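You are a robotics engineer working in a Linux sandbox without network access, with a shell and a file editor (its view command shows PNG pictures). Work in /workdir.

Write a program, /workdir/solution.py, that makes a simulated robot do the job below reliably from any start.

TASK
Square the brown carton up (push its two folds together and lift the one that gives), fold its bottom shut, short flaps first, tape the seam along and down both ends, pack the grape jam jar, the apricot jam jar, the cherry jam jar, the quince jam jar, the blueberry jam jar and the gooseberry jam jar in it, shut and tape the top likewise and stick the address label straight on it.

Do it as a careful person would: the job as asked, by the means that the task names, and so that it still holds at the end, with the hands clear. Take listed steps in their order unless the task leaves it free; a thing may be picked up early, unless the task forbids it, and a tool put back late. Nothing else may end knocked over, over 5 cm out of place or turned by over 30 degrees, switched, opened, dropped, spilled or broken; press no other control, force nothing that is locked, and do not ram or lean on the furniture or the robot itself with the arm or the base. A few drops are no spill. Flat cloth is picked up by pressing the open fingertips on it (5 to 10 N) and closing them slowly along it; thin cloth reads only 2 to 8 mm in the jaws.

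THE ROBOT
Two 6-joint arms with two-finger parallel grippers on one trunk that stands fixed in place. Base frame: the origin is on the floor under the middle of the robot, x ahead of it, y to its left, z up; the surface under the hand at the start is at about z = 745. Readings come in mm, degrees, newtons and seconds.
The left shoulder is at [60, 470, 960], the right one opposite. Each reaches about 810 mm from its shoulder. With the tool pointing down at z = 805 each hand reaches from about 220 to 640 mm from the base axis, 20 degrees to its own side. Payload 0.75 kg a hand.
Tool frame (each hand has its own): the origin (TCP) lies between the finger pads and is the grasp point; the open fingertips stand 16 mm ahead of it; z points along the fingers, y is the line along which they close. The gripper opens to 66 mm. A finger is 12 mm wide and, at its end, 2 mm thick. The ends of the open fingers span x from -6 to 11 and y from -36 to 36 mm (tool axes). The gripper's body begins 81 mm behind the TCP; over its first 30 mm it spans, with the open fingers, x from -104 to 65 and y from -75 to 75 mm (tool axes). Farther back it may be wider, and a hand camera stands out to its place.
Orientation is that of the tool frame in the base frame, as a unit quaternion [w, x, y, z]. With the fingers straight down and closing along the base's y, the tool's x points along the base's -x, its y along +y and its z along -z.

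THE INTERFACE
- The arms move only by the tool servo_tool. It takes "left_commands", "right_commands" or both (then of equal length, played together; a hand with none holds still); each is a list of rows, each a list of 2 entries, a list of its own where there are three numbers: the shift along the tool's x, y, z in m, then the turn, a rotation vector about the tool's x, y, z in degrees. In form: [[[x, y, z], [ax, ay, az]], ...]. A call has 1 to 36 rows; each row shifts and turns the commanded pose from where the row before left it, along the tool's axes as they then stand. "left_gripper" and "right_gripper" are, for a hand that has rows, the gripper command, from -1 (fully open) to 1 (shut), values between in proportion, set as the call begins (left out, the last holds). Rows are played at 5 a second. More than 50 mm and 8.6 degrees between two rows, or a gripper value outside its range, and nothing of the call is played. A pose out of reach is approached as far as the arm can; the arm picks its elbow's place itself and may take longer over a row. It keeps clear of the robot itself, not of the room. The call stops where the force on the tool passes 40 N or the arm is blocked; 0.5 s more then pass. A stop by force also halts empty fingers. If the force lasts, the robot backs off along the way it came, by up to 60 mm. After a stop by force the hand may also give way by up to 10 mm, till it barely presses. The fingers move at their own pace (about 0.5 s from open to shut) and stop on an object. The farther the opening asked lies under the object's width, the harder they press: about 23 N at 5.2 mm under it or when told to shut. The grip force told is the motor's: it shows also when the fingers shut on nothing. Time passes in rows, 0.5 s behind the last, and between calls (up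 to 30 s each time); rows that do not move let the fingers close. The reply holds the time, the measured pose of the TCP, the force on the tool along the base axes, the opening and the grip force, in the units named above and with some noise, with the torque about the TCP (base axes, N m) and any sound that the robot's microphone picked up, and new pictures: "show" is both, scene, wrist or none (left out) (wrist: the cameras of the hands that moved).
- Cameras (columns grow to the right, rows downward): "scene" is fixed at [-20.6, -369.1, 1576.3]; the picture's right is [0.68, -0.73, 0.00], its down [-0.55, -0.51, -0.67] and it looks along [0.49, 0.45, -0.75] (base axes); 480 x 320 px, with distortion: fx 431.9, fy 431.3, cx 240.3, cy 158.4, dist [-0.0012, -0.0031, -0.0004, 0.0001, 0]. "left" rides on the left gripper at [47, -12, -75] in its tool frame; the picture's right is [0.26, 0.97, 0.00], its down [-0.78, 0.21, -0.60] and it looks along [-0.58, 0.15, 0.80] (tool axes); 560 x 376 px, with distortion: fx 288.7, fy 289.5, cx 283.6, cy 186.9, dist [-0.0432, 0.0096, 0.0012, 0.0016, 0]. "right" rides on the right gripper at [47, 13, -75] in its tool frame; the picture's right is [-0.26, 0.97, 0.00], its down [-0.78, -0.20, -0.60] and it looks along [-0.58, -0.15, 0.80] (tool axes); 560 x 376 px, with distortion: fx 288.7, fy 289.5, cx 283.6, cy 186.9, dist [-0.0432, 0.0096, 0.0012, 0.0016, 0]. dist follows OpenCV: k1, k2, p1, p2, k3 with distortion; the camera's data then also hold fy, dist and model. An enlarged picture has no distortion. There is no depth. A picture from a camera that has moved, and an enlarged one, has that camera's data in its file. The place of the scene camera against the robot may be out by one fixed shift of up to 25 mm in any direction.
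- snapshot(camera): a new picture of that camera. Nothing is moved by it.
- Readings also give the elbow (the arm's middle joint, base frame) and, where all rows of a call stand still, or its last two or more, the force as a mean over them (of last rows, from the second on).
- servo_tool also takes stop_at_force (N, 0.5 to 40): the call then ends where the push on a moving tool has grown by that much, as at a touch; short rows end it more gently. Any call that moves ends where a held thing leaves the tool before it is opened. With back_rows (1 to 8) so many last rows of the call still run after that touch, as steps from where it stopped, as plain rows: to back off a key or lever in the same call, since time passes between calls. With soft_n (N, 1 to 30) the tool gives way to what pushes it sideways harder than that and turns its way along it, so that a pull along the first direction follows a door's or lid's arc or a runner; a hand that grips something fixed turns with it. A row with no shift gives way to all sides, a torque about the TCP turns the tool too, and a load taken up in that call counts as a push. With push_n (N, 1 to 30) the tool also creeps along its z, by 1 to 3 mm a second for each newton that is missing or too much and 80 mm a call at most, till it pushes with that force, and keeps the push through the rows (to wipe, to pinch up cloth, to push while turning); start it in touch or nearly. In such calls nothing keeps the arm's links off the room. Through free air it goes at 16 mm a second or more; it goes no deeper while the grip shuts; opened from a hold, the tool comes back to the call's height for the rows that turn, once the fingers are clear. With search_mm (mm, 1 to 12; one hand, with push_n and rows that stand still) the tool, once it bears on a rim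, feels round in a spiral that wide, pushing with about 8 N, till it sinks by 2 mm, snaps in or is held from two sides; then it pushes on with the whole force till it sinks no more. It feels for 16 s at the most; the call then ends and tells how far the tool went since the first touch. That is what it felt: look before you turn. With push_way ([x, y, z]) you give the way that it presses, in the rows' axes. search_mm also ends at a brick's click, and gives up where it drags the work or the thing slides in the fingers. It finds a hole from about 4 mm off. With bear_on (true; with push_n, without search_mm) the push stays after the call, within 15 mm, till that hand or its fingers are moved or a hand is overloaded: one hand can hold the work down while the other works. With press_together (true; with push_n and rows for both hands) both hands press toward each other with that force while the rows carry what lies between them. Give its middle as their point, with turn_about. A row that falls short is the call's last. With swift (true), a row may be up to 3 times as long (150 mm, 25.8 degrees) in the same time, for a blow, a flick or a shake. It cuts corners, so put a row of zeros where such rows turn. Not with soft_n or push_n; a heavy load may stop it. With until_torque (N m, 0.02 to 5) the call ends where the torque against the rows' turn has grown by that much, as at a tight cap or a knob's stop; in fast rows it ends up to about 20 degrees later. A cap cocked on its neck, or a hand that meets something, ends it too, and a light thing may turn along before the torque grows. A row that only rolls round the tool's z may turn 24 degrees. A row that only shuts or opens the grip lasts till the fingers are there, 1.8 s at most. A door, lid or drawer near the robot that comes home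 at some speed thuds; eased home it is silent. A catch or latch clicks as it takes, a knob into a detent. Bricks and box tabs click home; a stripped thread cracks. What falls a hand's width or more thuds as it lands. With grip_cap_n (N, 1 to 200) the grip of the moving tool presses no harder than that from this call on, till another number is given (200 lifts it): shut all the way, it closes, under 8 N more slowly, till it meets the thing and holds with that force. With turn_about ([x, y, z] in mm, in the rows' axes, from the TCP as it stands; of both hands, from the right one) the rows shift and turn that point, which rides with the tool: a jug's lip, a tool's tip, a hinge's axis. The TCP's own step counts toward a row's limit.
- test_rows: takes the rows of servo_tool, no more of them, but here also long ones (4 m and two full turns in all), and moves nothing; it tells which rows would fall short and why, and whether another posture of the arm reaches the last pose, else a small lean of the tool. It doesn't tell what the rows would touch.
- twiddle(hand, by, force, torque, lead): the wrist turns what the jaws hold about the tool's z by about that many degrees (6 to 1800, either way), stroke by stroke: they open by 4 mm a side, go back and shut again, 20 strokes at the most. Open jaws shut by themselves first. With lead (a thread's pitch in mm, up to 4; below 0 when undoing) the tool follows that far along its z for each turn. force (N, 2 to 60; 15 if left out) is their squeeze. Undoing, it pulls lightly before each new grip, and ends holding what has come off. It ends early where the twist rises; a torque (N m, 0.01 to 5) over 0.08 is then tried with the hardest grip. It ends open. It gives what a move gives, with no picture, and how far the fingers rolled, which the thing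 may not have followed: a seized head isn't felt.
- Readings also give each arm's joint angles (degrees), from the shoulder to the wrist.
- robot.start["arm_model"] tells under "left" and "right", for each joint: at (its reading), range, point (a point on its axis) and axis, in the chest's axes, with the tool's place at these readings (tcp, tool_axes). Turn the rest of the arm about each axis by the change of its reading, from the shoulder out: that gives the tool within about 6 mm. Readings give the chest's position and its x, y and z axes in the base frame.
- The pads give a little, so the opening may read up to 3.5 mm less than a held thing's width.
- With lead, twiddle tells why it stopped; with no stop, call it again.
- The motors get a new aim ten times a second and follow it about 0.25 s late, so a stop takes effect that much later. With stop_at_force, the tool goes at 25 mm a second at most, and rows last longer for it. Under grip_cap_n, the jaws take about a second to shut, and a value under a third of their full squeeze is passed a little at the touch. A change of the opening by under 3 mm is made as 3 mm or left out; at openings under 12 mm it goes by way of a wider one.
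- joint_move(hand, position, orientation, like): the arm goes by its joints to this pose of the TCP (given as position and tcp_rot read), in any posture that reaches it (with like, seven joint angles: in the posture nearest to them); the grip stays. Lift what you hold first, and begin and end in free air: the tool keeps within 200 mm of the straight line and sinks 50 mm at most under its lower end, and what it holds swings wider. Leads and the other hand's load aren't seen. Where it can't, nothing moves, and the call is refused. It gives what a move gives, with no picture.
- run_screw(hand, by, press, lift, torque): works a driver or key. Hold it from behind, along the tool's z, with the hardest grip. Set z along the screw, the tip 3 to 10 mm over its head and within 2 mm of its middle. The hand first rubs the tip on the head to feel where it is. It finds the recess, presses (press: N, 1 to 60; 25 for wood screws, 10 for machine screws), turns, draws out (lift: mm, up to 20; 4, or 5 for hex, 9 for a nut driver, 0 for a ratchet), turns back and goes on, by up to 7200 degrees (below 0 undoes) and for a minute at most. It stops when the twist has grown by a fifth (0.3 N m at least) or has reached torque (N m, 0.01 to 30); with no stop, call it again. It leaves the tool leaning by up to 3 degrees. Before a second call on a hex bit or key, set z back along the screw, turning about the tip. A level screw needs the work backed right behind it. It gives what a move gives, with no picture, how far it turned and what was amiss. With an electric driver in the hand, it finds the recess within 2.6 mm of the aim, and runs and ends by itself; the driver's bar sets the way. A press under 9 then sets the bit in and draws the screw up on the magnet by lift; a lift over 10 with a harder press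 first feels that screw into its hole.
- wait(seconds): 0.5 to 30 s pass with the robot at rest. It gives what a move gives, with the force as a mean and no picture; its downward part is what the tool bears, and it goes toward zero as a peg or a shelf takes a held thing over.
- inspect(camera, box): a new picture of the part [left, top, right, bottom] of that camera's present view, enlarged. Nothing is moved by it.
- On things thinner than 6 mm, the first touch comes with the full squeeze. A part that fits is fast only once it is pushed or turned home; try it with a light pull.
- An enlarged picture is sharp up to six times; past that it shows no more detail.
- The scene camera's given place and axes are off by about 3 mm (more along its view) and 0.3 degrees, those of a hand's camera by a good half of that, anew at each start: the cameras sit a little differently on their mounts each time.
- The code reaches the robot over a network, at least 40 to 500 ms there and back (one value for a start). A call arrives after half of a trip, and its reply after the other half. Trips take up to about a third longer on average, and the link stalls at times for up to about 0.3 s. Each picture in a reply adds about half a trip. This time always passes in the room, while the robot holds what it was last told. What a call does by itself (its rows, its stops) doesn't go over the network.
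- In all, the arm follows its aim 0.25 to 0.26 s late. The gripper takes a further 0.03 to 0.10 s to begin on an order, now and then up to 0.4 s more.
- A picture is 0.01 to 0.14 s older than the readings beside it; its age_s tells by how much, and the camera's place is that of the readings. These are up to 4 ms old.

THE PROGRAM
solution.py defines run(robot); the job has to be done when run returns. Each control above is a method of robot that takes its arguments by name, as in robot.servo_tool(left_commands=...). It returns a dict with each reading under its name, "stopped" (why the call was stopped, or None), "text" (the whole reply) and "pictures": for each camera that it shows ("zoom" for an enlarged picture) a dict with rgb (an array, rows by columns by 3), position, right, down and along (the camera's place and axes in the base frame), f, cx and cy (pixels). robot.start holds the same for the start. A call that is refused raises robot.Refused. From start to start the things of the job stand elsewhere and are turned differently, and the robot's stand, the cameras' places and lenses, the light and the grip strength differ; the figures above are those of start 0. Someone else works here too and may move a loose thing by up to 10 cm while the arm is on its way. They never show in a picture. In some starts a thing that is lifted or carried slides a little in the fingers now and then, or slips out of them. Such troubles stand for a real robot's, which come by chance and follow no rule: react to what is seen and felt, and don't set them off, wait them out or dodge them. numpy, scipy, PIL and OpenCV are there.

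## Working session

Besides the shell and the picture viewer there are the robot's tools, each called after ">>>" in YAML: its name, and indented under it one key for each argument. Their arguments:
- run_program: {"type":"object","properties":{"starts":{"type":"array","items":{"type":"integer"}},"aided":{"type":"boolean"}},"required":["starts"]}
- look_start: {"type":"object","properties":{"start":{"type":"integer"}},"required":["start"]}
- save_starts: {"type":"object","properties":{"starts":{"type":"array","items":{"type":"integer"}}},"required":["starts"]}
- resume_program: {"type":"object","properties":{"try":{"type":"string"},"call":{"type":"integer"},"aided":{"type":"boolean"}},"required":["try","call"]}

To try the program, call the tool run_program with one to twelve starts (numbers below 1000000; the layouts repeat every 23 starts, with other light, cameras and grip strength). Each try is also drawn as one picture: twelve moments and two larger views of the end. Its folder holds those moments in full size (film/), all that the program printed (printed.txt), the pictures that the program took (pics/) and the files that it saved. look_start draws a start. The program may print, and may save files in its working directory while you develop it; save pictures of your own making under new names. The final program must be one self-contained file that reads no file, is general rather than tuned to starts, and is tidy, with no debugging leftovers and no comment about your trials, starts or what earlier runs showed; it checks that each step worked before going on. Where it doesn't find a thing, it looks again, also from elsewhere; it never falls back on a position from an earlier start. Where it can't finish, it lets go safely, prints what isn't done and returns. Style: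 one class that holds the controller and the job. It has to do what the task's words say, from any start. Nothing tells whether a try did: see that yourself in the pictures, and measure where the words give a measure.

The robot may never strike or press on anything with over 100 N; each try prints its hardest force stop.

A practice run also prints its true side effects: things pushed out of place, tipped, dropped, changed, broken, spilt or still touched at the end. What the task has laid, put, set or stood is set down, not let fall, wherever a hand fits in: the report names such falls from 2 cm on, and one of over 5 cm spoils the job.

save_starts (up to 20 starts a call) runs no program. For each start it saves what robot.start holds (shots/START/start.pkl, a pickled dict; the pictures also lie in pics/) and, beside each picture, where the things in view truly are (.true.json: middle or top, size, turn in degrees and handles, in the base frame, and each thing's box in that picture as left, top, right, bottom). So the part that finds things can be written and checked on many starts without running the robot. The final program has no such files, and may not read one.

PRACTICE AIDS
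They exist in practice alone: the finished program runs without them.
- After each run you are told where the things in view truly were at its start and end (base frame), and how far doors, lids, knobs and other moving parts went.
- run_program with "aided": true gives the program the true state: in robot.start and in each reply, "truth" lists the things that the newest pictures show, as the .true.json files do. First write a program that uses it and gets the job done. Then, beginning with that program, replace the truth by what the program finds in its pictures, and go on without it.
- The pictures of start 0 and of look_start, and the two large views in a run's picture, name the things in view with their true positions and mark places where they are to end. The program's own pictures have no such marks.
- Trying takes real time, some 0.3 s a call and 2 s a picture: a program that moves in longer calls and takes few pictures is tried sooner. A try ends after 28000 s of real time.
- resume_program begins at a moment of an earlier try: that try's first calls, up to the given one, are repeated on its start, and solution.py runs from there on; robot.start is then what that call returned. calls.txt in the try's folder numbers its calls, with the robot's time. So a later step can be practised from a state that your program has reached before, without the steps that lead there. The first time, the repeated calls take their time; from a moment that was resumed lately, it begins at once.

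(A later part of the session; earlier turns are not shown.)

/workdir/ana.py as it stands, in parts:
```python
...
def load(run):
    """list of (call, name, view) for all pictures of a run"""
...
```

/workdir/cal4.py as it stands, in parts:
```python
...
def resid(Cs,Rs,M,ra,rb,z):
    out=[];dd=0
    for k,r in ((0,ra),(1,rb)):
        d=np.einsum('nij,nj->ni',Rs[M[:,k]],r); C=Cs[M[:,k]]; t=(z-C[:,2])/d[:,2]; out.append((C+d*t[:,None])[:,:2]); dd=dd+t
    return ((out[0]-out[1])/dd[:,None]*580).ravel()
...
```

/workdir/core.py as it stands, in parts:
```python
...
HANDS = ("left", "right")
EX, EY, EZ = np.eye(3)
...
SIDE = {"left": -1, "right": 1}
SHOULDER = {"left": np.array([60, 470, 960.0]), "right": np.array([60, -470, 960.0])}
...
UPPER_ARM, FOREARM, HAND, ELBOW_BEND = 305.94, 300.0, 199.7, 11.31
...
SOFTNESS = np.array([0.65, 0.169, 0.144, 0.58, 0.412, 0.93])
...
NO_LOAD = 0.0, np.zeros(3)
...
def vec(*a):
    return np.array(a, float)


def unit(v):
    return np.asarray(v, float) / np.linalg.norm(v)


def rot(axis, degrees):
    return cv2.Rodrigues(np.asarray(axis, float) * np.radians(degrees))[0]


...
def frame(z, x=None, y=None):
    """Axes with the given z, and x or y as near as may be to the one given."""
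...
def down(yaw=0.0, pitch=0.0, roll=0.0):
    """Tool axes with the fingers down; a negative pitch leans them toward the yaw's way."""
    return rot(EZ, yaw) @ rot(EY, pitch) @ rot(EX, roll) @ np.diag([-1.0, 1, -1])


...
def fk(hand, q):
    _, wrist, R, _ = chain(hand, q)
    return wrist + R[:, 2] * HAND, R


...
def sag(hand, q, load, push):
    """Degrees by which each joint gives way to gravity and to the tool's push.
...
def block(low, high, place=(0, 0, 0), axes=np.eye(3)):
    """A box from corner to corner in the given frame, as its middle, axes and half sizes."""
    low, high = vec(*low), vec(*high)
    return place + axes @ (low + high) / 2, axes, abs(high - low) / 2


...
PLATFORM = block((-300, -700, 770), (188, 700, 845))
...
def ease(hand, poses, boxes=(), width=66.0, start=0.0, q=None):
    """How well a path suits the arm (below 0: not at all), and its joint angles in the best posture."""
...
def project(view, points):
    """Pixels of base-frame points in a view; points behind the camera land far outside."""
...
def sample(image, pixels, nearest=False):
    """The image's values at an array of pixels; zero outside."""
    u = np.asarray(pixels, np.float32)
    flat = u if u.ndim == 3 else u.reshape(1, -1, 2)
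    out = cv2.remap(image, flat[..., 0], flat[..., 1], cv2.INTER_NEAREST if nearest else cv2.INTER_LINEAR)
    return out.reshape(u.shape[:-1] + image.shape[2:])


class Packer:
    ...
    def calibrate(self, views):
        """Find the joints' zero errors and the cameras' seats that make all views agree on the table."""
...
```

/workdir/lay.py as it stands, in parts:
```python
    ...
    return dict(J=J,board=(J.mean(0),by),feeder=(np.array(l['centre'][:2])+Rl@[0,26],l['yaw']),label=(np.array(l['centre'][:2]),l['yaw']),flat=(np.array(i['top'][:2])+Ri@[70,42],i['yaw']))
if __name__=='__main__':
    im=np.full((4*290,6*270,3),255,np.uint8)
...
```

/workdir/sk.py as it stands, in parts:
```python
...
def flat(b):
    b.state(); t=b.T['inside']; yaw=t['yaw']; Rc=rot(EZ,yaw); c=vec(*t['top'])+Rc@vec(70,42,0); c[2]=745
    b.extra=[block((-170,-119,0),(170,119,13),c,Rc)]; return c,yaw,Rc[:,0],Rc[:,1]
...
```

```bash
cd /workdir && cat > cal8.py <<'E'
import pickle,sys,time,numpy as np,cv2
from core import *
np.set_printoptions(precision=2,suppress=True,linewidth=200)
V,off,mnt,T=pickle.load(open(sys.argv[1]+'/views.pkl','rb'))
class B(Packer):
    def __init__(s): s.offset={h:np.zeros(6) for h in HANDS}; s.mount={h:np.zeros(6) for h in HANDS}; s.q={h:np.zeros(6) for h in HANDS}
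    def note(s,*a): print(a[:3]); print(np.array(a[3]))
b=B(); t=time.time(); b.calibrate([dict(v) for v in V[:18]]); b=B(); b.calibrate(V); print(time.time()-t)
pickle.dump((V,b.offset,b.mount,T),open(sys.argv[1]+'/views2.pkl','wb'))
x,y=np.meshgrid(np.arange(170,750,1.0),np.arange(-700,700,1.0)); plane=np.stack([x,y,np.full_like(x,745)],-1)
acc=np.zeros(x.shape+(3,)); W=np.zeros(x.shape)
for v in V:
    px=project(v,plane); w=sample(v['clear'],px,True)*(1/np.linalg.norm(plane-v['C'],axis=-1)*300)**6; acc+=sample(v['rgb'],px)*w[...,None]; W+=w
cv2.imwrite('v/a.png',np.ascontiguousarray((acc/(W[...,None]+1e-9)).transpose(1,0,2)[::-1,::-1,::-1]).astype(np.uint8))
E
python3 cal8.py runs/094_start9; python3 cal8.py runs/094_start4
```

```text
('calibrated', 2489, np.float64(0.6255527767833269))
[[ 0.45  0.14  0.07 -0.53  0.71 -4.82  1.15  2.99 -0.01  0.02  0.09 -0.02]
 [-0.37 -0.03  0.06  0.57  0.8  -1.    0.16  0.51  0.89 -0.11 -0.14 -0.01]]
('calibrated', 10974, np.float64(0.7267483931858718))
[[ 0.36  0.16 -0.22 -0.54  0.98 -4.95  0.55  2.96  0.5   0.02  0.18  0.04]
 [-0.4  -0.06  0.16  0.6   0.73 -1.08  0.02 -0.01  0.88 -0.14 -0.14  0.  ]]
30.383898735046387
('calibrated', 2593, np.float64(0.7515429700892949))
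[[-0.72  0.27  0.06  1.51 -1.35 -0.13  0.48  2.36 -0.8  -0.09 -0.08 -0.02]
 [-2.47  0.6  -0.11  2.85  2.55  3.64  0.15  1.86  0.31  0.06 -0.16 -0.  ]]
('calibrated', 13748, np.float64(0.9499212353534298))
[[ 0.08  1.44 -0.17  1.45 -1.46 -0.1  -0.15  2.18 -1.25 -0.11  0.01  0.01]
 [-1.71  0.97 -0.07  2.97  2.4   3.51 -0.53  0.95 -0.43 -0.01 -0.07  0.01]]
27.280131816864014
```

View /workdir/v/a.png

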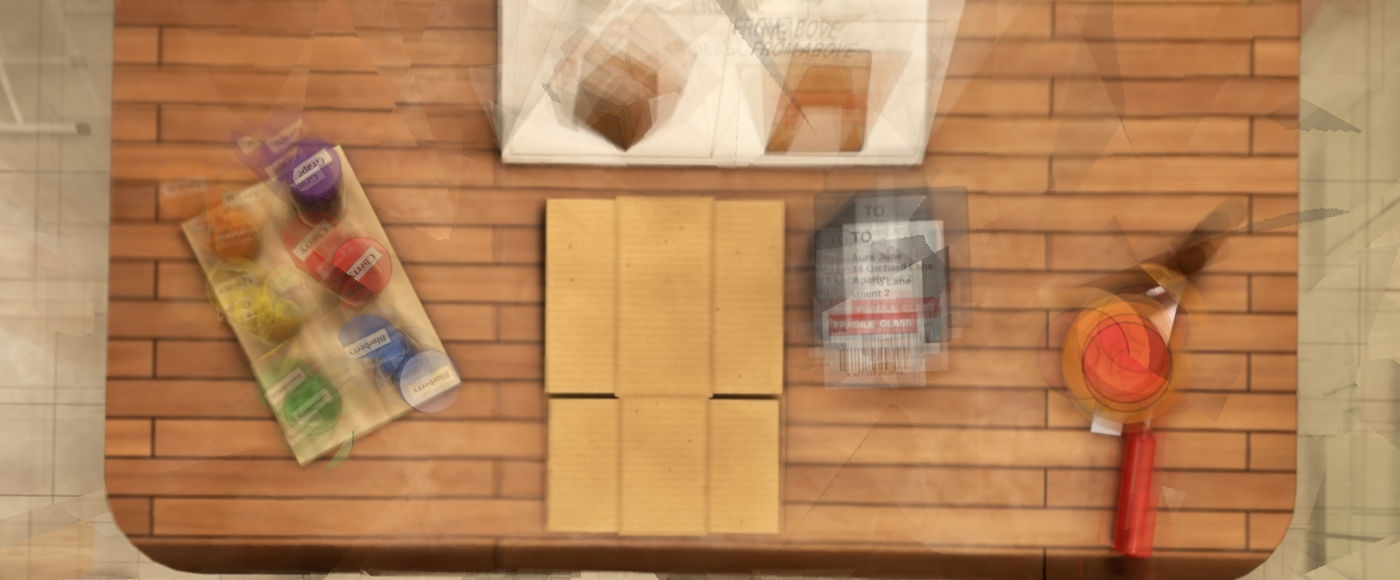

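```bash
cd /workdir && cat > cal9.py <<'E'
import pickle,sys,time,numpy as np,cv2
from core import *
import scipy.sparse as sp
np.set_printoptions(precision=2,suppress=True,linewidth=200)
V,off,mnt,T=pickle.load(open(sys.argv[1]+'/views2.pkl','rb'))
x,y=np.meshgrid(np.arange(170,750,1.0),np.arange(-700,700,1.0)); plane=np.stack([x,y,np.full_like(x,745)],-1)
F=[]
for v in V:
    px=project(v,plane); rgb=sample(v['rgb'].astype(np.float32),px); m=sample(v['clear'],px,True)
    m[np.linalg.norm(plane-v['C'],axis=-1)>1.7*(v['C'][2]-745)]=0
    g=np.log(rgb.sum(2)+30); w=m.astype(np.float32); d=(cv2.GaussianBlur(g,(0,0),1)-cv2.GaussianBlur(g*w,(0,0),5)/(cv2.GaussianBlur(w,(0,0),5)+1e-6))*w
    F.append((np.clip(128+400*d,0,255).astype(np.uint8),cv2.erode(m,np.ones((27,27)))))
L=[]
for k,(g,m) in enumerate(F):
    c=cv2.goodFeaturesToTrack(g,150,0.01,14,mask=m,blockSize=13)
    for p in [] if c is None else c[:,0]:
        if all(abs(p-q).max()>10 for q,_ in L): L.append((p,k))
print(len(L)); obs=[]
for n,(p,k) in enumerate(L):
    i,j=int(p[0]),int(p[1]); t=F[k][0][j-12:j+13,i-12:i+13]; o=[]
    for a,(g,m) in enumerate(F):
        if m[j,i] and min(i,j)>20 and i<559 and j<1379:
            s=cv2.matchTemplate(g[j-20:j+21,i-20:i+21],t,cv2.TM_CCOEFF_NORMED); _,best,_,(u,w)=cv2.minMaxLoc(s)
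            if best>0.8 and 0<u<16 and 0<w<16:
                z=s[w-1:w+2,u-1:u+2]; H=np.array([[z[1,0]+z[1,2]-2*z[1,1],(z[2,2]+z[0,0]-z[0,2]-z[2,0])/4],[0,z[0,1]+z[2,1]-2*z[1,1]]]); H[1,0]=H[0,1]
                if np.linalg.eigvalsh(H).max()<-0.01:
                    d=-np.linalg.solve(H,[(z[1,2]-z[1,0])/2,(z[2,1]-z[0,1])/2]); P=vec(170+i+u-8+d[0],-700+j+w-8+d[1],745); o.append((a,unit((P-V[a]['C'])@V[a]['R'])))
    if len(o)>=4: obs.append(o)
print(len(obs),sum(map(len,obs)))
pickle.dump(obs,open(sys.argv[1]+'/obs.pkl','wb'))
E
cat > cal10.py <<'E'
import pickle,sys,time,numpy as np,cv2
from core import *
np.set_printoptions(precision=2,suppress=True,linewidth=200)
V,off,mnt,T=pickle.load(open(sys.argv[1]+'/views2.pkl','rb')); obs=pickle.load(open(sys.argv[1]+'/obs.pkl','rb'))
li=np.concatenate([[n]*len(o) for n,o in enumerate(obs)]); vi=np.array([a for o in obs for a,_ in o]); rays=np.array([r for o in obs for _,r in o]); N=len(obs)
tq=np.array([sag(v['hand'],v['q'],NO_LOAD,np.zeros(6))/SOFTNESS for v in V])
def poses(x,mode):
    out=[]
    for k,v in enumerate(V):
        y=x[:36].reshape(2,3,6)[HANDS.index(v['hand'])]; p,R=fk(v['hand'],v['q']+y[0]+y[2]*tq[k]); pl,ax=v['in_tool']; C,R=p+R@(pl+y[1][:3]),R@rot(y[1][3:],1)@ax
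        out.append((C,R))
    return np.array([o[0] for o in out]),np.array([o[1] for o in out])
def res(C,R,w,flat=None):
    d=np.einsum('nij,nj->ni',R[vi],rays); d=d/-d[:,2:]; P=(C[vi]+d*(C[vi,2:]-745))[:,:2]; d=d[:,:2]
    S=lambda a:np.stack([np.bincount(li,w*c,N) for c in a.T],1)
    W=np.bincount(li,w,N)[:,None]; P=P-(S(P)/W)[li]; d=d-(S(d)/W)[li]
    h=S(P*d).sum(1)/(S(d*d).sum(1)+1e-9); h0=h if flat is None else np.where(flat,0,h)
    return P-h0[li,None]*d,h
def solve(spread,name):
    x=np.ravel([(off[h],mnt[h],np.zeros(6)) for h in HANDS]); w=np.ones(len(li)); flat=None
    for s in (3,2,1.5,1,1,.7,.7,.5,.5,.5):
        r,h=res(*poses(x,0),w); flat=abs(h)<2*s+1.5; r,_=res(*poses(x,0),w,flat); w=1/(1+(r*r).sum(1)/s**2); r=r.ravel()
        J=np.array([res(*poses(x+d,0),w,flat)[0].ravel()-res0 for res0 in [res(*poses(x,0),w,flat)[0].ravel()] for d in np.eye(36)*1e-3]).T/1e-3; ww=np.repeat(w,2)*.2/s**2
        A=J.T@(J*ww[:,None])+np.diag(spread**-2.); x=x-np.linalg.solve(A,J.T@(ww*r)+x/spread**2)
    print(name,'median',np.median(np.hypot(*r.reshape(-1,2).T)).round(3),'flat',flat.mean().round(2),'h',np.histogram(h,np.arange(-5,16,1))[0]); print(x.reshape(2,18)); 
    return x,r.reshape(-1,2),w
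base=[2,1.5,1.5,3,3,3,1.8,1.8,1.8,.2,.2,.2]
solve(np.tile(base+[1e-4]*6,2),'const')
x,r,w=solve(np.tile(base+[1e-4,.5,.5,.5,.5,1e-4],2),'flex')
m=np.array([np.bincount(vi,w*c,len(V))/(np.bincount(vi,w,len(V))+1e-9) for c in r.T]).T; print('per view shift rms',m.std(0)); print(np.c_[m,np.bincount(vi,None,len(V))].T.round(1))
E
for s in 4 9; do time python3 cal9.py runs/094_start$s; python3 cal10.py runs/094_start$s; done
```

```text
1072
282 2470
const median 0.781 flat 0.58 h [10  7 11 33 63 48  8  2  4  2  4  0  2  0  2  0  0  0  0  1]
[[ 0.2   1.66 -0.37  1.39 -1.44 -0.16 -0.29  2.04 -1.06 -0.12  0.01 -0.02  0.   -0.    0.    0.    0.    0.  ]
 [-1.72  1.22 -0.17  2.99  2.39  3.51 -0.71  0.92 -0.4   0.01 -0.1   0.01  0.    0.    0.    0.   -0.   -0.  ]]
flex median 0.605 flat 0.49 h [13  9 13 29 45 48  6  2  1  4  0  1  1  0  0  3  0  0  1  0]
[[ 0.34  1.17 -0.9   1.41 -1.6  -0.17  0.03  2.43  3.19 -0.07 -0.09 -0.03  0.   -0.03  0.23  0.72  0.35  0.  ]
 [-1.82  0.19 -0.65  2.98  2.3   3.58 -0.84  0.77  1.38 -0.02 -0.1   0.01  0.    0.06  0.29  0.45 -0.17  0.  ]]
per view shift rms [0.21 0.18]
[[ -0.6  -0.1  -0.1  -0.2   0.1   0.6   0.    0.   -0.   -0.1   0.3  -0.   -0.1   0.1  -0.   -0.1  -0.    0.2  -0.    0.   -0.   -0.    0.3   0.   -0.   -0.1  -0.2  -0.1   0.1  -0.1  -0.    0.1
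   -0.1   0.   -0.1   0.2   0.5  -0.3  -0.2  -0.    0.5   0.1  -0.4  -0.    0.1  -0.    0.2  -0.3   0.1  -0.2]
 [ -0.2  -0.   -0.1  -0.5  -0.    0.5  -0.1  -0.1   0.   -0.1   0.    0.2  -0.1   0.   -0.1  -0.1  -0.   -0.    0.1  -0.    0.2   0.3  -0.1  -0.    0.    0.1  -0.3   0.2   0.4  -0.2  -0.1  -0.1
   -0.3  -0.1   0.1   0.2   0.2   0.1   0.2   0.1  -0.4   0.    0.1  -0.   -0.    0.1   0.3   0.1  -0.    0.2]
 [ 58.   53.   71.   46.   47.   42.   40.   36.   62.   49.  112.   49.   88.   66.   77.   55.   91.   56.   68.   32.   34.   73.   70.   34.   40.   41.   29.   59.   42.   51.   45.   55.
   70.   63.   43.   18.   19.   55.   28.   27.   49.   51.   30.   48.   44.   46.   43.   35.   11.   19. ]]
1128
287 2283
const median 0.675 flat 0.62 h [ 0  0  1  9 59 66 32 14  6  6  4 11 13  6  8 15 17  9  2  1]
[[ 0.41  0.31 -0.37 -0.56  1.05 -5.    0.63  2.71  0.39 -0.    0.16 -0.01  0.   -0.    0.    0.    0.    0.  ]
 [-0.39 -0.1   0.23  0.6   0.72 -1.07  0.4   0.14  0.94 -0.11 -0.21 -0.01  0.    0.   -0.   -0.   -0.   -0.  ]]
flex median 0.557 flat 0.63 h [ 0  0  0  4 71 66 29 15  6  3 10 10  6  8 11 12 21  7  1  1]
[[ 0.48  0.44 -0.59 -0.6   1.14 -4.97  0.66  2.52  1.35 -0.01  0.14 -0.01  0.   -0.02  0.01  0.37  0.37  0.  ]
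 [-0.47 -0.36  0.37  0.61  0.71 -1.05  0.1   0.08  0.94 -0.13 -0.16 -0.01  0.    0.02 -0.01  0.05 -0.06 -0.  ]]
per view shift rms [0.18 0.13]
[[ -0.    0.   -0.3   0.2   0.2  -0.3   0.1  -0.1  -0.2   0.   -0.   -0.    0.4  -0.   -0.2  -0.1   0.2   0.1   0.2  -0.1   0.1  -0.4   0.5  -0.1  -0.1  -0.1   0.    0.1   0.1   0.   -0.1   0.4
   -0.1   0.   -0.    0.   -0.1   0.1  -0.    0.1   0.   -0.   -0.   -0.1   0.1   0.1   0.1  -0.    0.4   0. ]
 [ -0.1   0.2  -0.2  -0.   -0.   -0.1   0.1   0.1   0.2  -0.1   0.1   0.1   0.2  -0.2  -0.   -0.   -0.3  -0.   -0.1   0.1   0.1   0.    0.3   0.2  -0.1  -0.1   0.    0.1   0.1  -0.   -0.   -0.3
    0.1  -0.1   0.1   0.2   0.1  -0.   -0.1  -0.1   0.1   0.1   0.2   0.   -0.1  -0.   -0.2  -0.1   0.1  -0.1]
 [ 66.   65.   69.   39.   43.   30.   48.   27.   61.   41.  104.   48.   89.   43.   90.   44.   67.   54.   69.   22.   23.   67.   64.   37.   52.   39.   16.   41.   29.   52.   34.   40.
   61.   74.   47.   10.    7.   51.   29.   24.   60.   59.   35.   48.   51.   22.   35.   29.   10.   18. ]]
real	0m9.977s
user	0m10.199s
sys	0m0.252s

real	0m10.799s
user	0m11.003s
sys	0m0.282s
```

```bash
cd /workdir && cat > cal11.py <<'E'
exec(open('cal10.py').read().split('def poses')[0]); 
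src=open('cal10.py').read(); exec(src[src.index('def res'):src.index('def solve')])
Q=np.array([v['q'] for v in V]); H=np.array([HANDS.index(v['hand']) for v in V])
def fit(name,extra,sp):
    n=12+len(sp); spread=np.tile([2,1.5,1.5,3,3,3,1.8,1.8,1.8,.2,.2,.2]+list(sp),2)
    def poses(x):
        C,Rr=[],[]
        for k,v in enumerate(V):
            y=x.reshape(2,n)[H[k]]; dq,dp,dr=extra(y[12:],k); p,R=fk(v['hand'],v['q']+y[:6]+dq); pl,ax=v['in_tool']; D=rot(dr,1); s=SHOULDER[v['hand']]
            C.append(s+D@(p+R@(pl+y[6:9])-s)+dp); Rr.append(D@R@rot(y[9:12],1)@ax)
        return np.array(C),np.array(Rr)
    x=np.ravel([np.r_[off[h],mnt[h],np.zeros(n-12)] for h in HANDS]); w=np.ones(len(li))
    for s in (2,1.5,1,.7,.5,.5,.5):
        P=poses(x); r,h=res(*P,w); flat=abs(h)<2*s+1; r,_=res(*P,w,flat); w=1/(1+(r*r).sum(1)/s**2); r=res(*P,w,flat)[0].ravel()
        J=np.array([res(*poses(x+d),w,flat)[0].ravel()-r for d in np.eye(2*n)*1e-3]).T/1e-3; ww=np.repeat(w,2)*.3/s**2
        x=x-np.linalg.solve(J.T@(J*ww[:,None])+np.diag(spread**-2.),J.T@(ww*r)+x/spread**2)
    print(name,'median',np.median(np.hypot(*res(*poses(x),w)[0].T)).round(3),'h',np.histogram(h,np.arange(-4,4,1))[0]); print(x.reshape(2,n))
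Z=np.zeros(3)
fit('const',lambda y,k:(0,Z,Z),[])
fit('flex',lambda y,k:(np.r_[0,y,0]*tq[k],Z,Z),[.5]*4)
fit('lash',lambda y,k:(np.r_[0,0,0,y,0]*np.tanh(tq[k]/0.05),Z,Z),[.5]*2)
fit('flex+lash',lambda y,k:(np.r_[0,y[:4],0]*tq[k]+np.r_[0,0,0,y[4:],0]*np.tanh(tq[k]/0.05),Z,Z),[.5]*6)
fit('flex+base',lambda y,k:(np.r_[0,y[:4],0]*tq[k],y[4:7],np.r_[y[7:],0]),[.5]*4+[3]*3+[1]*2)
fit('flex+gain',lambda y,k:(np.r_[0,y[:4],0]*tq[k]+y[4:]*(Q[k]-Q.mean(0))/100,Z,Z),[.5]*4+[1]*6)
E
for s in 4 9; do python3 cal11.py runs/094_start$s; done
```

```text
const median 0.685 h [12  8 26 52 47  8  3]
[[ 0.18  1.65 -0.34  1.42 -1.46 -0.17 -0.32  2.19 -0.96 -0.1   0.01 -0.03]
 [-1.72  1.22 -0.18  3.    2.39  3.51 -0.8   0.97 -0.42  0.02 -0.08  0.01]]
flex median 0.515 h [11  9 22 44 41  5  2]
[[ 0.31  1.09 -0.9   1.41 -1.6  -0.17 -0.01  2.43  3.36 -0.07 -0.09 -0.03 -0.03  0.24  0.76  0.37]
 [-1.82  0.33 -0.55  3.    2.33  3.57 -0.85  0.72  1.64 -0.03 -0.11  0.01  0.05  0.24  0.52 -0.08]]
lash median 0.627 h [ 7  2 24 44 39  7  4]
[[ 0.2   1.31 -0.14  1.44 -1.51 -0.17 -0.33  2.48  0.98 -0.06 -0.03 -0.03  0.09  0.04]
 [-1.75  1.08 -0.07  3.02  2.41  3.49 -0.74  0.73  0.24 -0.02 -0.12  0.01  0.05 -0.  ]]
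flex+lash median 0.521 h [14 11 24 49 47  5  1]
[[ 0.34  1.22 -0.94  1.41 -1.58 -0.16  0.11  2.52  3.17 -0.05 -0.11 -0.03 -0.03  0.23  0.59  0.46  0.03 -0.02]
 [-1.82  0.25 -0.66  2.98  2.32  3.55 -0.88  0.58  1.38 -0.04 -0.1   0.01  0.06  0.29  0.3   0.04  0.03 -0.05]]
flex+base median 0.435 h [11  6 32 68 64  8  2]
[[ 0.16 -0.26  0.02  1.48 -1.29 -0.14  0.97  1.92 -1.12 -0.15 -0.14 -0.02 -0.    0.03 -0.02 -0.09 -0.25 -2.01 -0.49  1.29  0.57]
 [-1.63 -0.14 -0.06  3.04  2.38  3.59  0.04  1.28 -0.49  0.06 -0.18  0.    0.03  0.12  0.02 -0.34  0.25  2.01 -0.75 -0.69  0.15]]
flex+gain median 0.471 h [23  9 20 49 40  5  1]
[[ 0.43  1.02 -0.51  1.4  -1.67 -0.17 -0.05  2.59  3.3  -0.06 -0.08 -0.03  0.01  0.12  0.44  0.32 -0.23 -0.97 -0.45 -0.35 -0.25 -0.09]
 [-1.89 -0.15  0.28  3.02  2.36  3.63 -0.53  1.12  1.38  0.03 -0.16  0.    0.14  0.03  0.48  0.08  0.21 -1.01 -0.15 -0.04  0.04  0.05]]
const median 0.607 h [ 1  0  9 50 62 29  5]
[[ 0.41  0.3  -0.38 -0.56  1.07 -4.99  0.71  2.66  0.26 -0.01  0.15 -0.01]
 [-0.4  -0.1   0.22  0.6   0.71 -1.07  0.37  0.12  0.93 -0.12 -0.21 -0.01]]
flex median 0.519 h [ 0  0  2 58 73 24  3]
[[ 0.48  0.52 -0.61 -0.59  1.16 -4.97  0.77  2.53  1.09 -0.01  0.13 -0.01 -0.03 -0.    0.34  0.33]
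 [-0.48 -0.38  0.35  0.61  0.71 -1.05  0.06  0.06  0.95 -0.13 -0.16 -0.01  0.02  0.    0.05 -0.06]]
lash median 0.586 h [ 0  0  5 52 79 20  2]
[[ 0.43  0.26 -0.44 -0.57  1.08 -5.    0.54  2.63  0.76 -0.01  0.17 -0.01  0.03  0.04]
 [-0.44 -0.06  0.22  0.61  0.72 -1.06  0.35  0.11  0.55 -0.12 -0.19 -0.01 -0.01 -0.03]]
flex+lash median 0.512 h [ 0  0  2 58 73 25  2]
[[ 0.47  0.51 -0.58 -0.59  1.15 -4.98  0.77  2.49  1.24 -0.02  0.13 -0.   -0.03 -0.01  0.48  0.41 -0.03 -0.01]
 [-0.49 -0.39  0.33  0.61  0.71 -1.05  0.08  0.1   1.   -0.12 -0.16 -0.01  0.02  0.01  0.16 -0.09 -0.02  0.  ]]
flex+base median 0.491 h [ 0  0  5 70 62 21  6]
[[ 0.37  0.06 -0.43 -0.59  1.21 -4.95  0.98  2.37  0.28 -0.03  0.13 -0.   -0.03 -0.03  0.15  0.26 -0.09  0.58 -0.82  0.22  0.28]
 [-0.31  0.19  0.02  0.61  0.69 -1.01  0.06  0.22  1.23 -0.12 -0.16 -0.02  0.01  0.04  0.11 -0.08  0.09 -0.58 -0.64  0.2  -0.35]]
flex+gain median 0.512 h [ 0  0  2 62 72 20  3]
[[ 0.43  0.01 -0.24 -0.59  1.12 -4.96  0.83  2.48  0.88 -0.01  0.14 -0.    0.05 -0.06  0.2   0.17  0.14 -1.06 -0.29 -0.14 -0.27  0.  ]
 [-0.36  0.06 -0.02  0.61  0.66 -1.04  0.06  0.12  0.77 -0.12 -0.16 -0.01 -0.03  0.08 -0.   -0.21 -0.19  0.36 -0.06  0.02 -0.06 -0.03]]
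```

```bash
cd /workdir && cat > cal12.py <<'E'
exec(open('cal10.py').read().split('def poses')[0]); 
src=open('cal10.py').read(); exec(src[src.index('def res'):src.index('def solve')])
Q=np.array([v['q'] for v in V]); H=np.array([HANDS.index(v['hand']) for v in V]); S=np.where(H,1,-1)
RR=lambda v:Rotation.from_rotvec(v,degrees=True).as_matrix()
PL=np.array([v['in_tool'][0] for v in V]); AX=np.array([v['in_tool'][1] for v in V]); SH=np.array([SHOULDER[v['hand']] for v in V])
G=dict(off=[2,1,1,3,3,3],mount=[1.8]*3+[.2]*3,flex=[0.001,.3,.3,.5,.5,.001],tilt=[1,1],shift=[3]*3,length=[2]*3,twist=[.5]*8,zs=[3])
def fit(*names):
    names=('off','mount')+names; sp=np.concatenate([G[k] for k in names]); n=len(sp); spread=np.tile(sp,2); cut=np.cumsum([0]+[len(G[k]) for k in names])
    def poses(x):
        y=x.reshape(2,n)[H]; g={k:np.zeros((len(V),len(G[k]))) for k in G}; g.update({k:y[:,a:c] for k,a,c in zip(names,cut,cut[1:])})
        q=Q+g['off']+g['flex']*tq; t=g['twist']; z=np.zeros(len(V)); o=lambda a,v:RR(np.outer(v,a)); L=g['length']+[UPPER_ARM,FOREARM,HAND]
        R0=RR(np.c_[g['tilt'],z]); R1=R0@o(EZ,S*q[:,0])@RR(np.c_[t[:,0],z,z])@o(EY,q[:,1])
        R3=R1@RR(np.c_[t[:,1],z,t[:,2]])@o(EY,q[:,2]); R=R3@RR(np.c_[t[:,3],z,z])@o(EZ,S*q[:,3])@RR(np.c_[t[:,4],z,z])@o(EY,q[:,4])@RR(np.c_[t[:,5],z,z])@o(EZ,S*q[:,5])
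        p=SH+g['shift']+np.c_[z,z,g['zs']]-170*EZ+170*R0[:,:,2]+R1@(rot(EY,ELBOW_BEND)@EZ)*L[:,:1]+R3[:,:,2]*L[:,1:2]+R[:,:,2]*L[:,2:]
        return p+np.einsum('nij,nj->ni',R,PL+g['mount'][:,:3]),R@RR(g['mount'][:,3:])@AX
    x=np.ravel([np.r_[off[h],mnt[h],np.zeros(n-12)] for h in HANDS]); w=np.ones(len(li))
    for s in (3,2,2,1.5,1.5,1,1,.7,.5,.5,.5):
        P=poses(x); r,h=res(*P,w); flat=abs(h)<2*s+.5; r,_=res(*P,w,flat); w=1/(1+(r*r).sum(1)/s**2); r=res(*P,w,flat)[0].ravel()
        J=np.array([res(*poses(x+d),w,flat)[0].ravel()-r for d in np.eye(2*n)*1e-3]).T/1e-3; ww=np.repeat(w,2)*.5/s**2
        x=x-np.linalg.solve(J.T@(J*ww[:,None])+np.diag(spread**-2.),J.T@(ww*r)+x/spread**2)
    print(names[2:],'median',np.median(np.hypot(*res(*poses(x),w)[0].T)).round(3),'h',np.histogram(h,np.arange(-4,16,1))[0]); print(x.reshape(2,n)); return poses(x),h
if __name__=='__main__':
  for a in (['tilt'],['tilt','flex'],['tilt','shift'],['tilt','twist'],['tilt','length'],['tilt','shift','flex','twist','length']): fit(*a)
E
for s in 4 9; do python3 cal12.py runs/094_start$s; done; python3 -c "
import pickle
for s in (0,4,9,13):
    S=pickle.load(open(f'shots/{s}/start.pkl','rb')); print(S['chest position'],S['chest axes'])
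print(S['arm_model']['left'])"
```

```text
('tilt',) median 0.46 h [ 9 13 19 64 68  7  4  3  4  6  4  3  0  0  2  2  1  1  0]
[[ 0.06 -0.23  0.14  1.47 -1.31 -0.17  0.87  1.95 -0.93 -0.14 -0.14 -0.04  1.31  0.54]
 [-1.86  0.22  0.14  3.04  2.43  3.48 -0.08  0.91 -0.25  0.02 -0.18  0.01 -0.77  0.1 ]]
('tilt', 'flex') median 0.442 h [10 12 22 63 71  7  3  5  3  6  6  2  0  1  1  1  2  1  0]
[[ 0.22 -0.36 -0.06  1.47 -1.32 -0.15  0.84  1.97 -0.65 -0.14 -0.14 -0.03  1.29  0.55  0.    0.01  0.08  0.08 -0.05  0.  ]
 [-1.78 -0.3  -0.08  3.04  2.37  3.58 -0.13  1.12  0.12  0.04 -0.18  0.   -0.71  0.19  0.    0.04  0.16  0.16 -0.26 -0.  ]]
('tilt', 'shift') median 0.437 h [13 11 23 69 63  3  2  4  3  7  5  2  0  0  2  2  0  2  0]
[[ 0.15 -0.34  0.15  1.48 -1.31 -0.15  0.92  1.88 -0.94 -0.15 -0.13 -0.03  1.3   0.55 -0.26  1.22 -0.45]
 [-1.69  0.19  0.11  3.03  2.43  3.54 -0.05  1.19 -0.1   0.05 -0.17 -0.   -0.73  0.16  0.26 -1.22 -0.04]]
('tilt', 'twist') median 0.427 h [15  7 17 69 74  6  3  3  4  7  5  0  1  1  1  1  2  1  0]
[[ 0.05 -0.22  0.13  1.43 -1.31 -0.18  0.81  2.05 -1.04 -0.12 -0.12 -0.04  1.32  0.52 -0.07  0.05 -0.01  0.   -0.01  0.04  0.    0.  ]
 [-1.99  0.51  0.04  3.2   2.4   3.59 -0.24  1.24 -0.38  0.05 -0.15  0.   -0.72 -0.12 -0.12 -0.06 -0.01 -0.27  0.04 -0.07  0.    0.  ]]
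('tilt', 'length') median 0.434 h [12 11 29 63 62  4  2  3  5  6  5  2  0  0  2  2  2  0  0]
[[ 0.22 -0.32  0.16  1.48 -1.29 -0.15  0.75  1.96 -0.58 -0.14 -0.12 -0.03  1.3   0.66 -0.91 -0.38 -0.72]
 [-1.72  0.17  0.13  3.03  2.42  3.54 -0.22  1.13 -0.23  0.04 -0.16 -0.   -0.74  0.25 -1.12 -0.82 -0.28]]
('tilt', 'shift', 'flex', 'twist', 'length') median 0.393 h [13 10 18 75 66  4  4  1  6  6  4  2  0  1  1  1  1  2  0]
[[ 0.18 -0.23  0.02  1.46 -1.24 -0.13  0.7   2.08 -0.93 -0.13 -0.13 -0.03  1.23  0.5  -0.28 -0.87 -2.17  0.   -0.    0.02 -0.05 -0.12 -0.    0.    0.01 -0.05 -0.05  0.02  0.01  0.    0.   -1.5
  -1.   -1.15]
 [-1.88  0.12 -0.01  3.24  2.4   3.68 -0.03  1.53 -0.43  0.09 -0.19 -0.   -0.74  0.12  0.28  0.87 -1.27  0.    0.02  0.05  0.04 -0.23 -0.   -0.21 -0.04  0.05 -0.27  0.03 -0.07  0.    0.   -0.81
  -1.5  -0.54]]
('tilt',) median 0.495 h [ 1  1  3 51 78  6 12 11  8  8 13 14 10 13  7 23 17  3  1]
[[ 0.39 -0.3  -0.37 -0.59  1.21 -4.95  1.05  2.42 -0.5  -0.03  0.13 -0.    0.15  0.63]
 [-0.43  0.33  0.06  0.61  0.72 -1.07  0.01 -0.02  0.81 -0.14 -0.15 -0.    0.22 -0.26]]
('tilt', 'flex') median 0.48 h [ 0  0  3 66 64 13 11 12  7 17 14  8  8 11 13 21 11  0  1]
[[ 0.45 -0.06 -0.46 -0.59  1.18 -4.96  0.84  2.47  0.57 -0.02  0.13  0.    0.16  0.36  0.   -0.01  0.    0.22  0.28  0.  ]
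 [-0.46  0.18  0.    0.61  0.7  -1.03 -0.12  0.04  1.61 -0.14 -0.14 -0.01  0.25 -0.33  0.    0.01  0.04  0.2   0.01 -0.  ]]
('tilt', 'shift') median 0.525 h [ 2  8 14 59 59 28 13 10 10  4 10  8 10 20 15  8  2  0  1]
[[ 0.47 -0.36 -0.4  -0.58  1.27 -4.93  0.91  2.36 -0.88 -0.03  0.15 -0.    0.2   0.03 -0.11  0.6  -5.95]
 [-0.36  0.26  0.12  0.61  0.67 -1.02 -0.12  0.15  1.16 -0.12 -0.13 -0.02  0.09 -0.56  0.11 -0.6  -1.67]]
('tilt', 'twist') median 0.494 h [ 0  2  2 63 64 11  9 13  7 10 14 14  8 13  6 26 13  4  1]
[[ 0.36 -0.28 -0.36 -0.58  1.21 -4.94  1.07  2.51 -0.84 -0.02  0.12 -0.    0.22  0.6  -0.15  0.04 -0.01 -0.01  0.06 -0.03  0.    0.  ]
 [-0.39  0.35  0.04  0.56  0.71 -1.06  0.08  0.12  0.81 -0.13 -0.15 -0.    0.21 -0.26  0.    0.04 -0.03 -0.02  0.01 -0.01  0.    0.  ]]
('tilt', 'length') median 0.508 h [ 1  0  3 57 72  8 14 11  8  9 13 12 10 11  8 19 19  4  1]
[[ 0.48 -0.25 -0.39 -0.58  1.23 -4.92  0.99  2.36 -0.26 -0.04  0.13  0.    0.14  0.61 -0.13  0.31 -0.32]
 [-0.43  0.24  0.08  0.6   0.7  -1.04 -0.    0.05  0.29 -0.13 -0.15 -0.01  0.2  -0.18 -0.74 -0.51  0.35]]
('tilt', 'shift', 'flex', 'twist', 'length') median 0.491 h [ 3  8 11 60 70 23  9 12  7  6  9 11 10 15 18  6  2  0  0]
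[[ 0.41  0.36 -0.46 -0.57  1.23 -4.96  0.52  2.55  0.05 -0.01  0.16 -0.    0.18 -0.31 -0.11 -0.93 -3.98  0.   -0.03 -0.04  0.27  0.33  0.   -0.16  0.   -0.1  -0.01  0.02 -0.08  0.    0.   -1.37
  -0.29  0.06]
 [-0.32  0.35  0.14  0.56  0.68 -1.01 -0.24  0.28  0.39 -0.09 -0.15 -0.02  0.08 -0.57  0.11  0.93 -2.62  0.   -0.01 -0.02  0.06 -0.   -0.    0.02  0.05 -0.08 -0.01  0.03 -0.    0.    0.   -1.12
  -1.49  0.48]]
[-0.2, -0.1, 960.0] [[1.0, -0.0002, 0.0], [0.0002, 1.0, 0.0], [0.0, 0.0, 1.0]]
[0.1, 0.0, 960.0] [[1.0, 0.0, 0.0], [0.0, 1.0, 0.0], [0.0, 0.0, 1.0]]
[0.1, 0.0, 960.1] [[1.0, -0.0002, 0.0], [0.0002, 1.0, 0.0], [0.0, 0.0, 1.0]]
[-0.1, -0.1, 959.9] [[1.0, -0.0002, 0.0], [0.0002, 1.0, 0.0], [0.0, 0.0, 1.0]]
{'at': [41.85, 12.65, 0.0, 82.6, 0.03, 86.01, 41.56], 'range': [[-175.0, 175.0], [-104.0, 70.0], [0.0, 0.0], [2.0, 178.0], [-175.0, 175.0], [-105.0, 126.0], [-175.0, 175.0]], 'point': [[60.0, 470.0, -48.0], [60.0, 470.0, 0.0], [60.0, 470.0, 0.0], [152.2, 387.4, 279.7], [300.6, 254.6, 261.4], [374.8, 188.1, 252.3], [373.0, 189.6, 147.6]], 'axis': [[0.0, 0.0, -1.0], [0.6671, 0.745, 0.0], [0.0, 0.0, 0.0], [0.6671, 0.745, 0.0], [-0.7418, 0.6643, 0.0914], [0.6671, 0.745, -0.0005], [0.0166, -0.0141, 0.9998]], 'slides': [False, False, False, False, False, False, False], 'tcp': [371.5, 190.9, 52.6], 'tool_axes': [[-0.9999, 0.0041, 0.0158], [0.0043, 0.9999, 0.014], [-0.0158, 0.0141, -0.9998]]}
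```

```bash
cd /workdir
cat > des.py <<'E'
# linearised survey design
import pickle,numpy as np,cv2
from core import *
np.set_printoptions(precision=2,suppress=True,linewidth=200)
V=pickle.load(open('runs/094_start9/views2.pkl','rb'))[0]; v0={h:next(v for v in V if v['hand']==h) for h in HANDS}
rs=np.random.default_rng(0)
LM=np.c_[rs.uniform(210,620,260),rs.uniform(-590,590,260),np.full(260,745)]; LM=LM[(abs(LM[:,1])>130)|(rs.random(260)<.6)]; on=abs(LM[:,1])<120
sp=np.array([2,.4,.4,3,3,3,1.8,1.8,1.8,.18,.18,.18,.8,.8]); n=14
def pose(h,q,y):
    p,R=fk(h,q+y[:6]); D=rot(np.r_[y[12:],0],1); f=SHOULDER[h]-127*EZ; return f+D@(p-f),D@R
def cam(h,q,y):
    p,R=pose(h,q,y); pl,ax=v0[h]['in_tool']; return p+R@(pl+y[6:9]),R@rot(y[9:12],1)@ax
NP=2*n+3*len(LM)
def info(h,q):
    C,R=cam(h,q,np.zeros(n)); v=dict(v0[h],C=C,R=R); px=project(v,LM); d=np.linalg.norm(LM-C,axis=1)
    i=np.flatnonzero((sample(cv2.erode(v['clear'],np.ones((25,25))),px,True)>0)&(d<1.7*(C[2]-745))&(rs.random(len(LM))<.7))
    if len(i)<12: return None
    f=lambda C,R,P:(lambda X:(X[:,:2]/X[:,2:]).ravel())((P-C)@R); r=f(C,R,LM[i]); J=np.zeros((len(r),NP)); k=HANDS.index(h)*n
    for a,e in enumerate(np.eye(n)*1e-3): J[:,k+a]=(f(*cam(h,q,e),LM[i])-r)/1e-3
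    for a,e in enumerate(np.eye(3)*1e-3): J[np.arange(len(r)),2*n+3*np.repeat(i,2)+a]=(f(C,R,LM[i]+e)-r)/1e-3
    G=np.array([(f(C+e[:3]*.3,R@rot(e[3:]*.06,1),LM[i])-r)/1e-3 for e in np.eye(6)*1e-3]).T
    return J.T@np.linalg.solve(np.eye(len(r))*(0.5/300)**2+G@G.T,J)
A0=np.diag(np.r_[np.tile(sp,2),np.c_[np.full((len(LM),2),100),np.where(on,100,0.3)].ravel()]**-2.)
W=[]
for h in HANDS:
    k=0
    while k<60:
        p=vec(rs.uniform(250,480),-SIDE[h]*rs.uniform(-40,200),rs.uniform(760,950)); R=frame(vec(*rs.normal(0,.6,2),-1),x=rs.normal(size=3)); val,Q=ease(h,[(p,R)])
        if val>0: J=np.zeros((3,2*n)); J[:,HANDS.index(h)*n:][:,:n]=np.array([(lambda a,c:a[0]+16*a[1][:,2]-c[0]-16*c[1][:,2])(pose(h,Q[0],e),pose(h,Q[0],0*e))/1e-3 for e in np.eye(n)*1e-3]).T; W.append(J); k+=1
W=np.concatenate(W)
def crit(A):
    S=A[:2*n,:2*n]-A[:2*n,2*n:]@np.linalg.solve(A[2*n:,2*n:],A[2*n:,:2*n]); return np.sqrt(np.einsum('ij,jk,ik->i',W,np.linalg.inv(S),W).reshape(-1,3).mean(0))
I=[info(v['hand'],v['q']) for v in V]; tot=lambda L:A0+sum(x for x in L if x is not None)
print('18',crit(tot(I[:18])),'30',crit(tot(I[:24]+I[34:40])),'all',crit(tot(I)))
fixed=[PLATFORM,block((0,-900,700),(900,900,870)),block((0,-320,0),(20,320,400),vec(590,0,745),rot(EY,20))]
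def station(h,x,y,z,yaw,pitch,roll): s=SIDE[h]; return vec(x,-s*y,z),down(s*yaw,pitch,s*roll)
def both(st):
    o=[]
    for h in HANDS:
        val,Q=ease(h,[station(h,*st)],fixed)
        if val<12: return None
        o.append(info(h,Q[0]))
    return None if o[0] is None or o[1] is None else (o[0]+o[1]).astype(np.float32)
base=[(330,440,1090,0,0,0),(470,480,1090,-45,8,0),(400,260,1080,35,12,0),(330,190,1050,95,0,0)]
A=A0+I[0]+I[1]+sum(both(s) for s in base); print('base',crit(A)); C=[]
while len(C)<130:
    st=(*(10*rs.integers([24,0,90],[48,40,106])).tolist(),*(10*rs.integers([-17,-6,-5],[18,5,6])).tolist()); x=both(st)
    if x is not None: C.append((st,x))
for k in range(8):
    s=[np.linalg.norm(crit(A+x)) for _,x in C]; st,x=C.pop(int(np.argmin(s))); A=A+x; print(st,crit(A),flush=True)
E
time python3 des.py
```

```text
18 [0.82 0.8  0.93] 30 [0.42 0.45 0.43] all [0.25 0.23 0.26]
base [1.2  1.27 1.45]
(400, 40, 980, -80, 40, 50) [0.74 0.62 0.78]
(280, 290, 1040, -30, 40, 30) [0.52 0.49 0.56]
(430, 140, 920, 0, -20, -30) [0.45 0.43 0.44]
(290, 20, 1030, -10, 40, 50) [0.38 0.39 0.39]
(250, 310, 960, 110, 30, -40) [0.33 0.33 0.36]
(440, 110, 1040, 100, -30, 10) [0.3  0.31 0.32]
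(240, 140, 1040, -120, 10, 30) [0.28 0.28 0.3 ]
(450, 60, 970, -90, 30, -20) [0.26 0.26 0.28]
real	0m10.048s
user	0m19.021s
sys	0m0.486s
```

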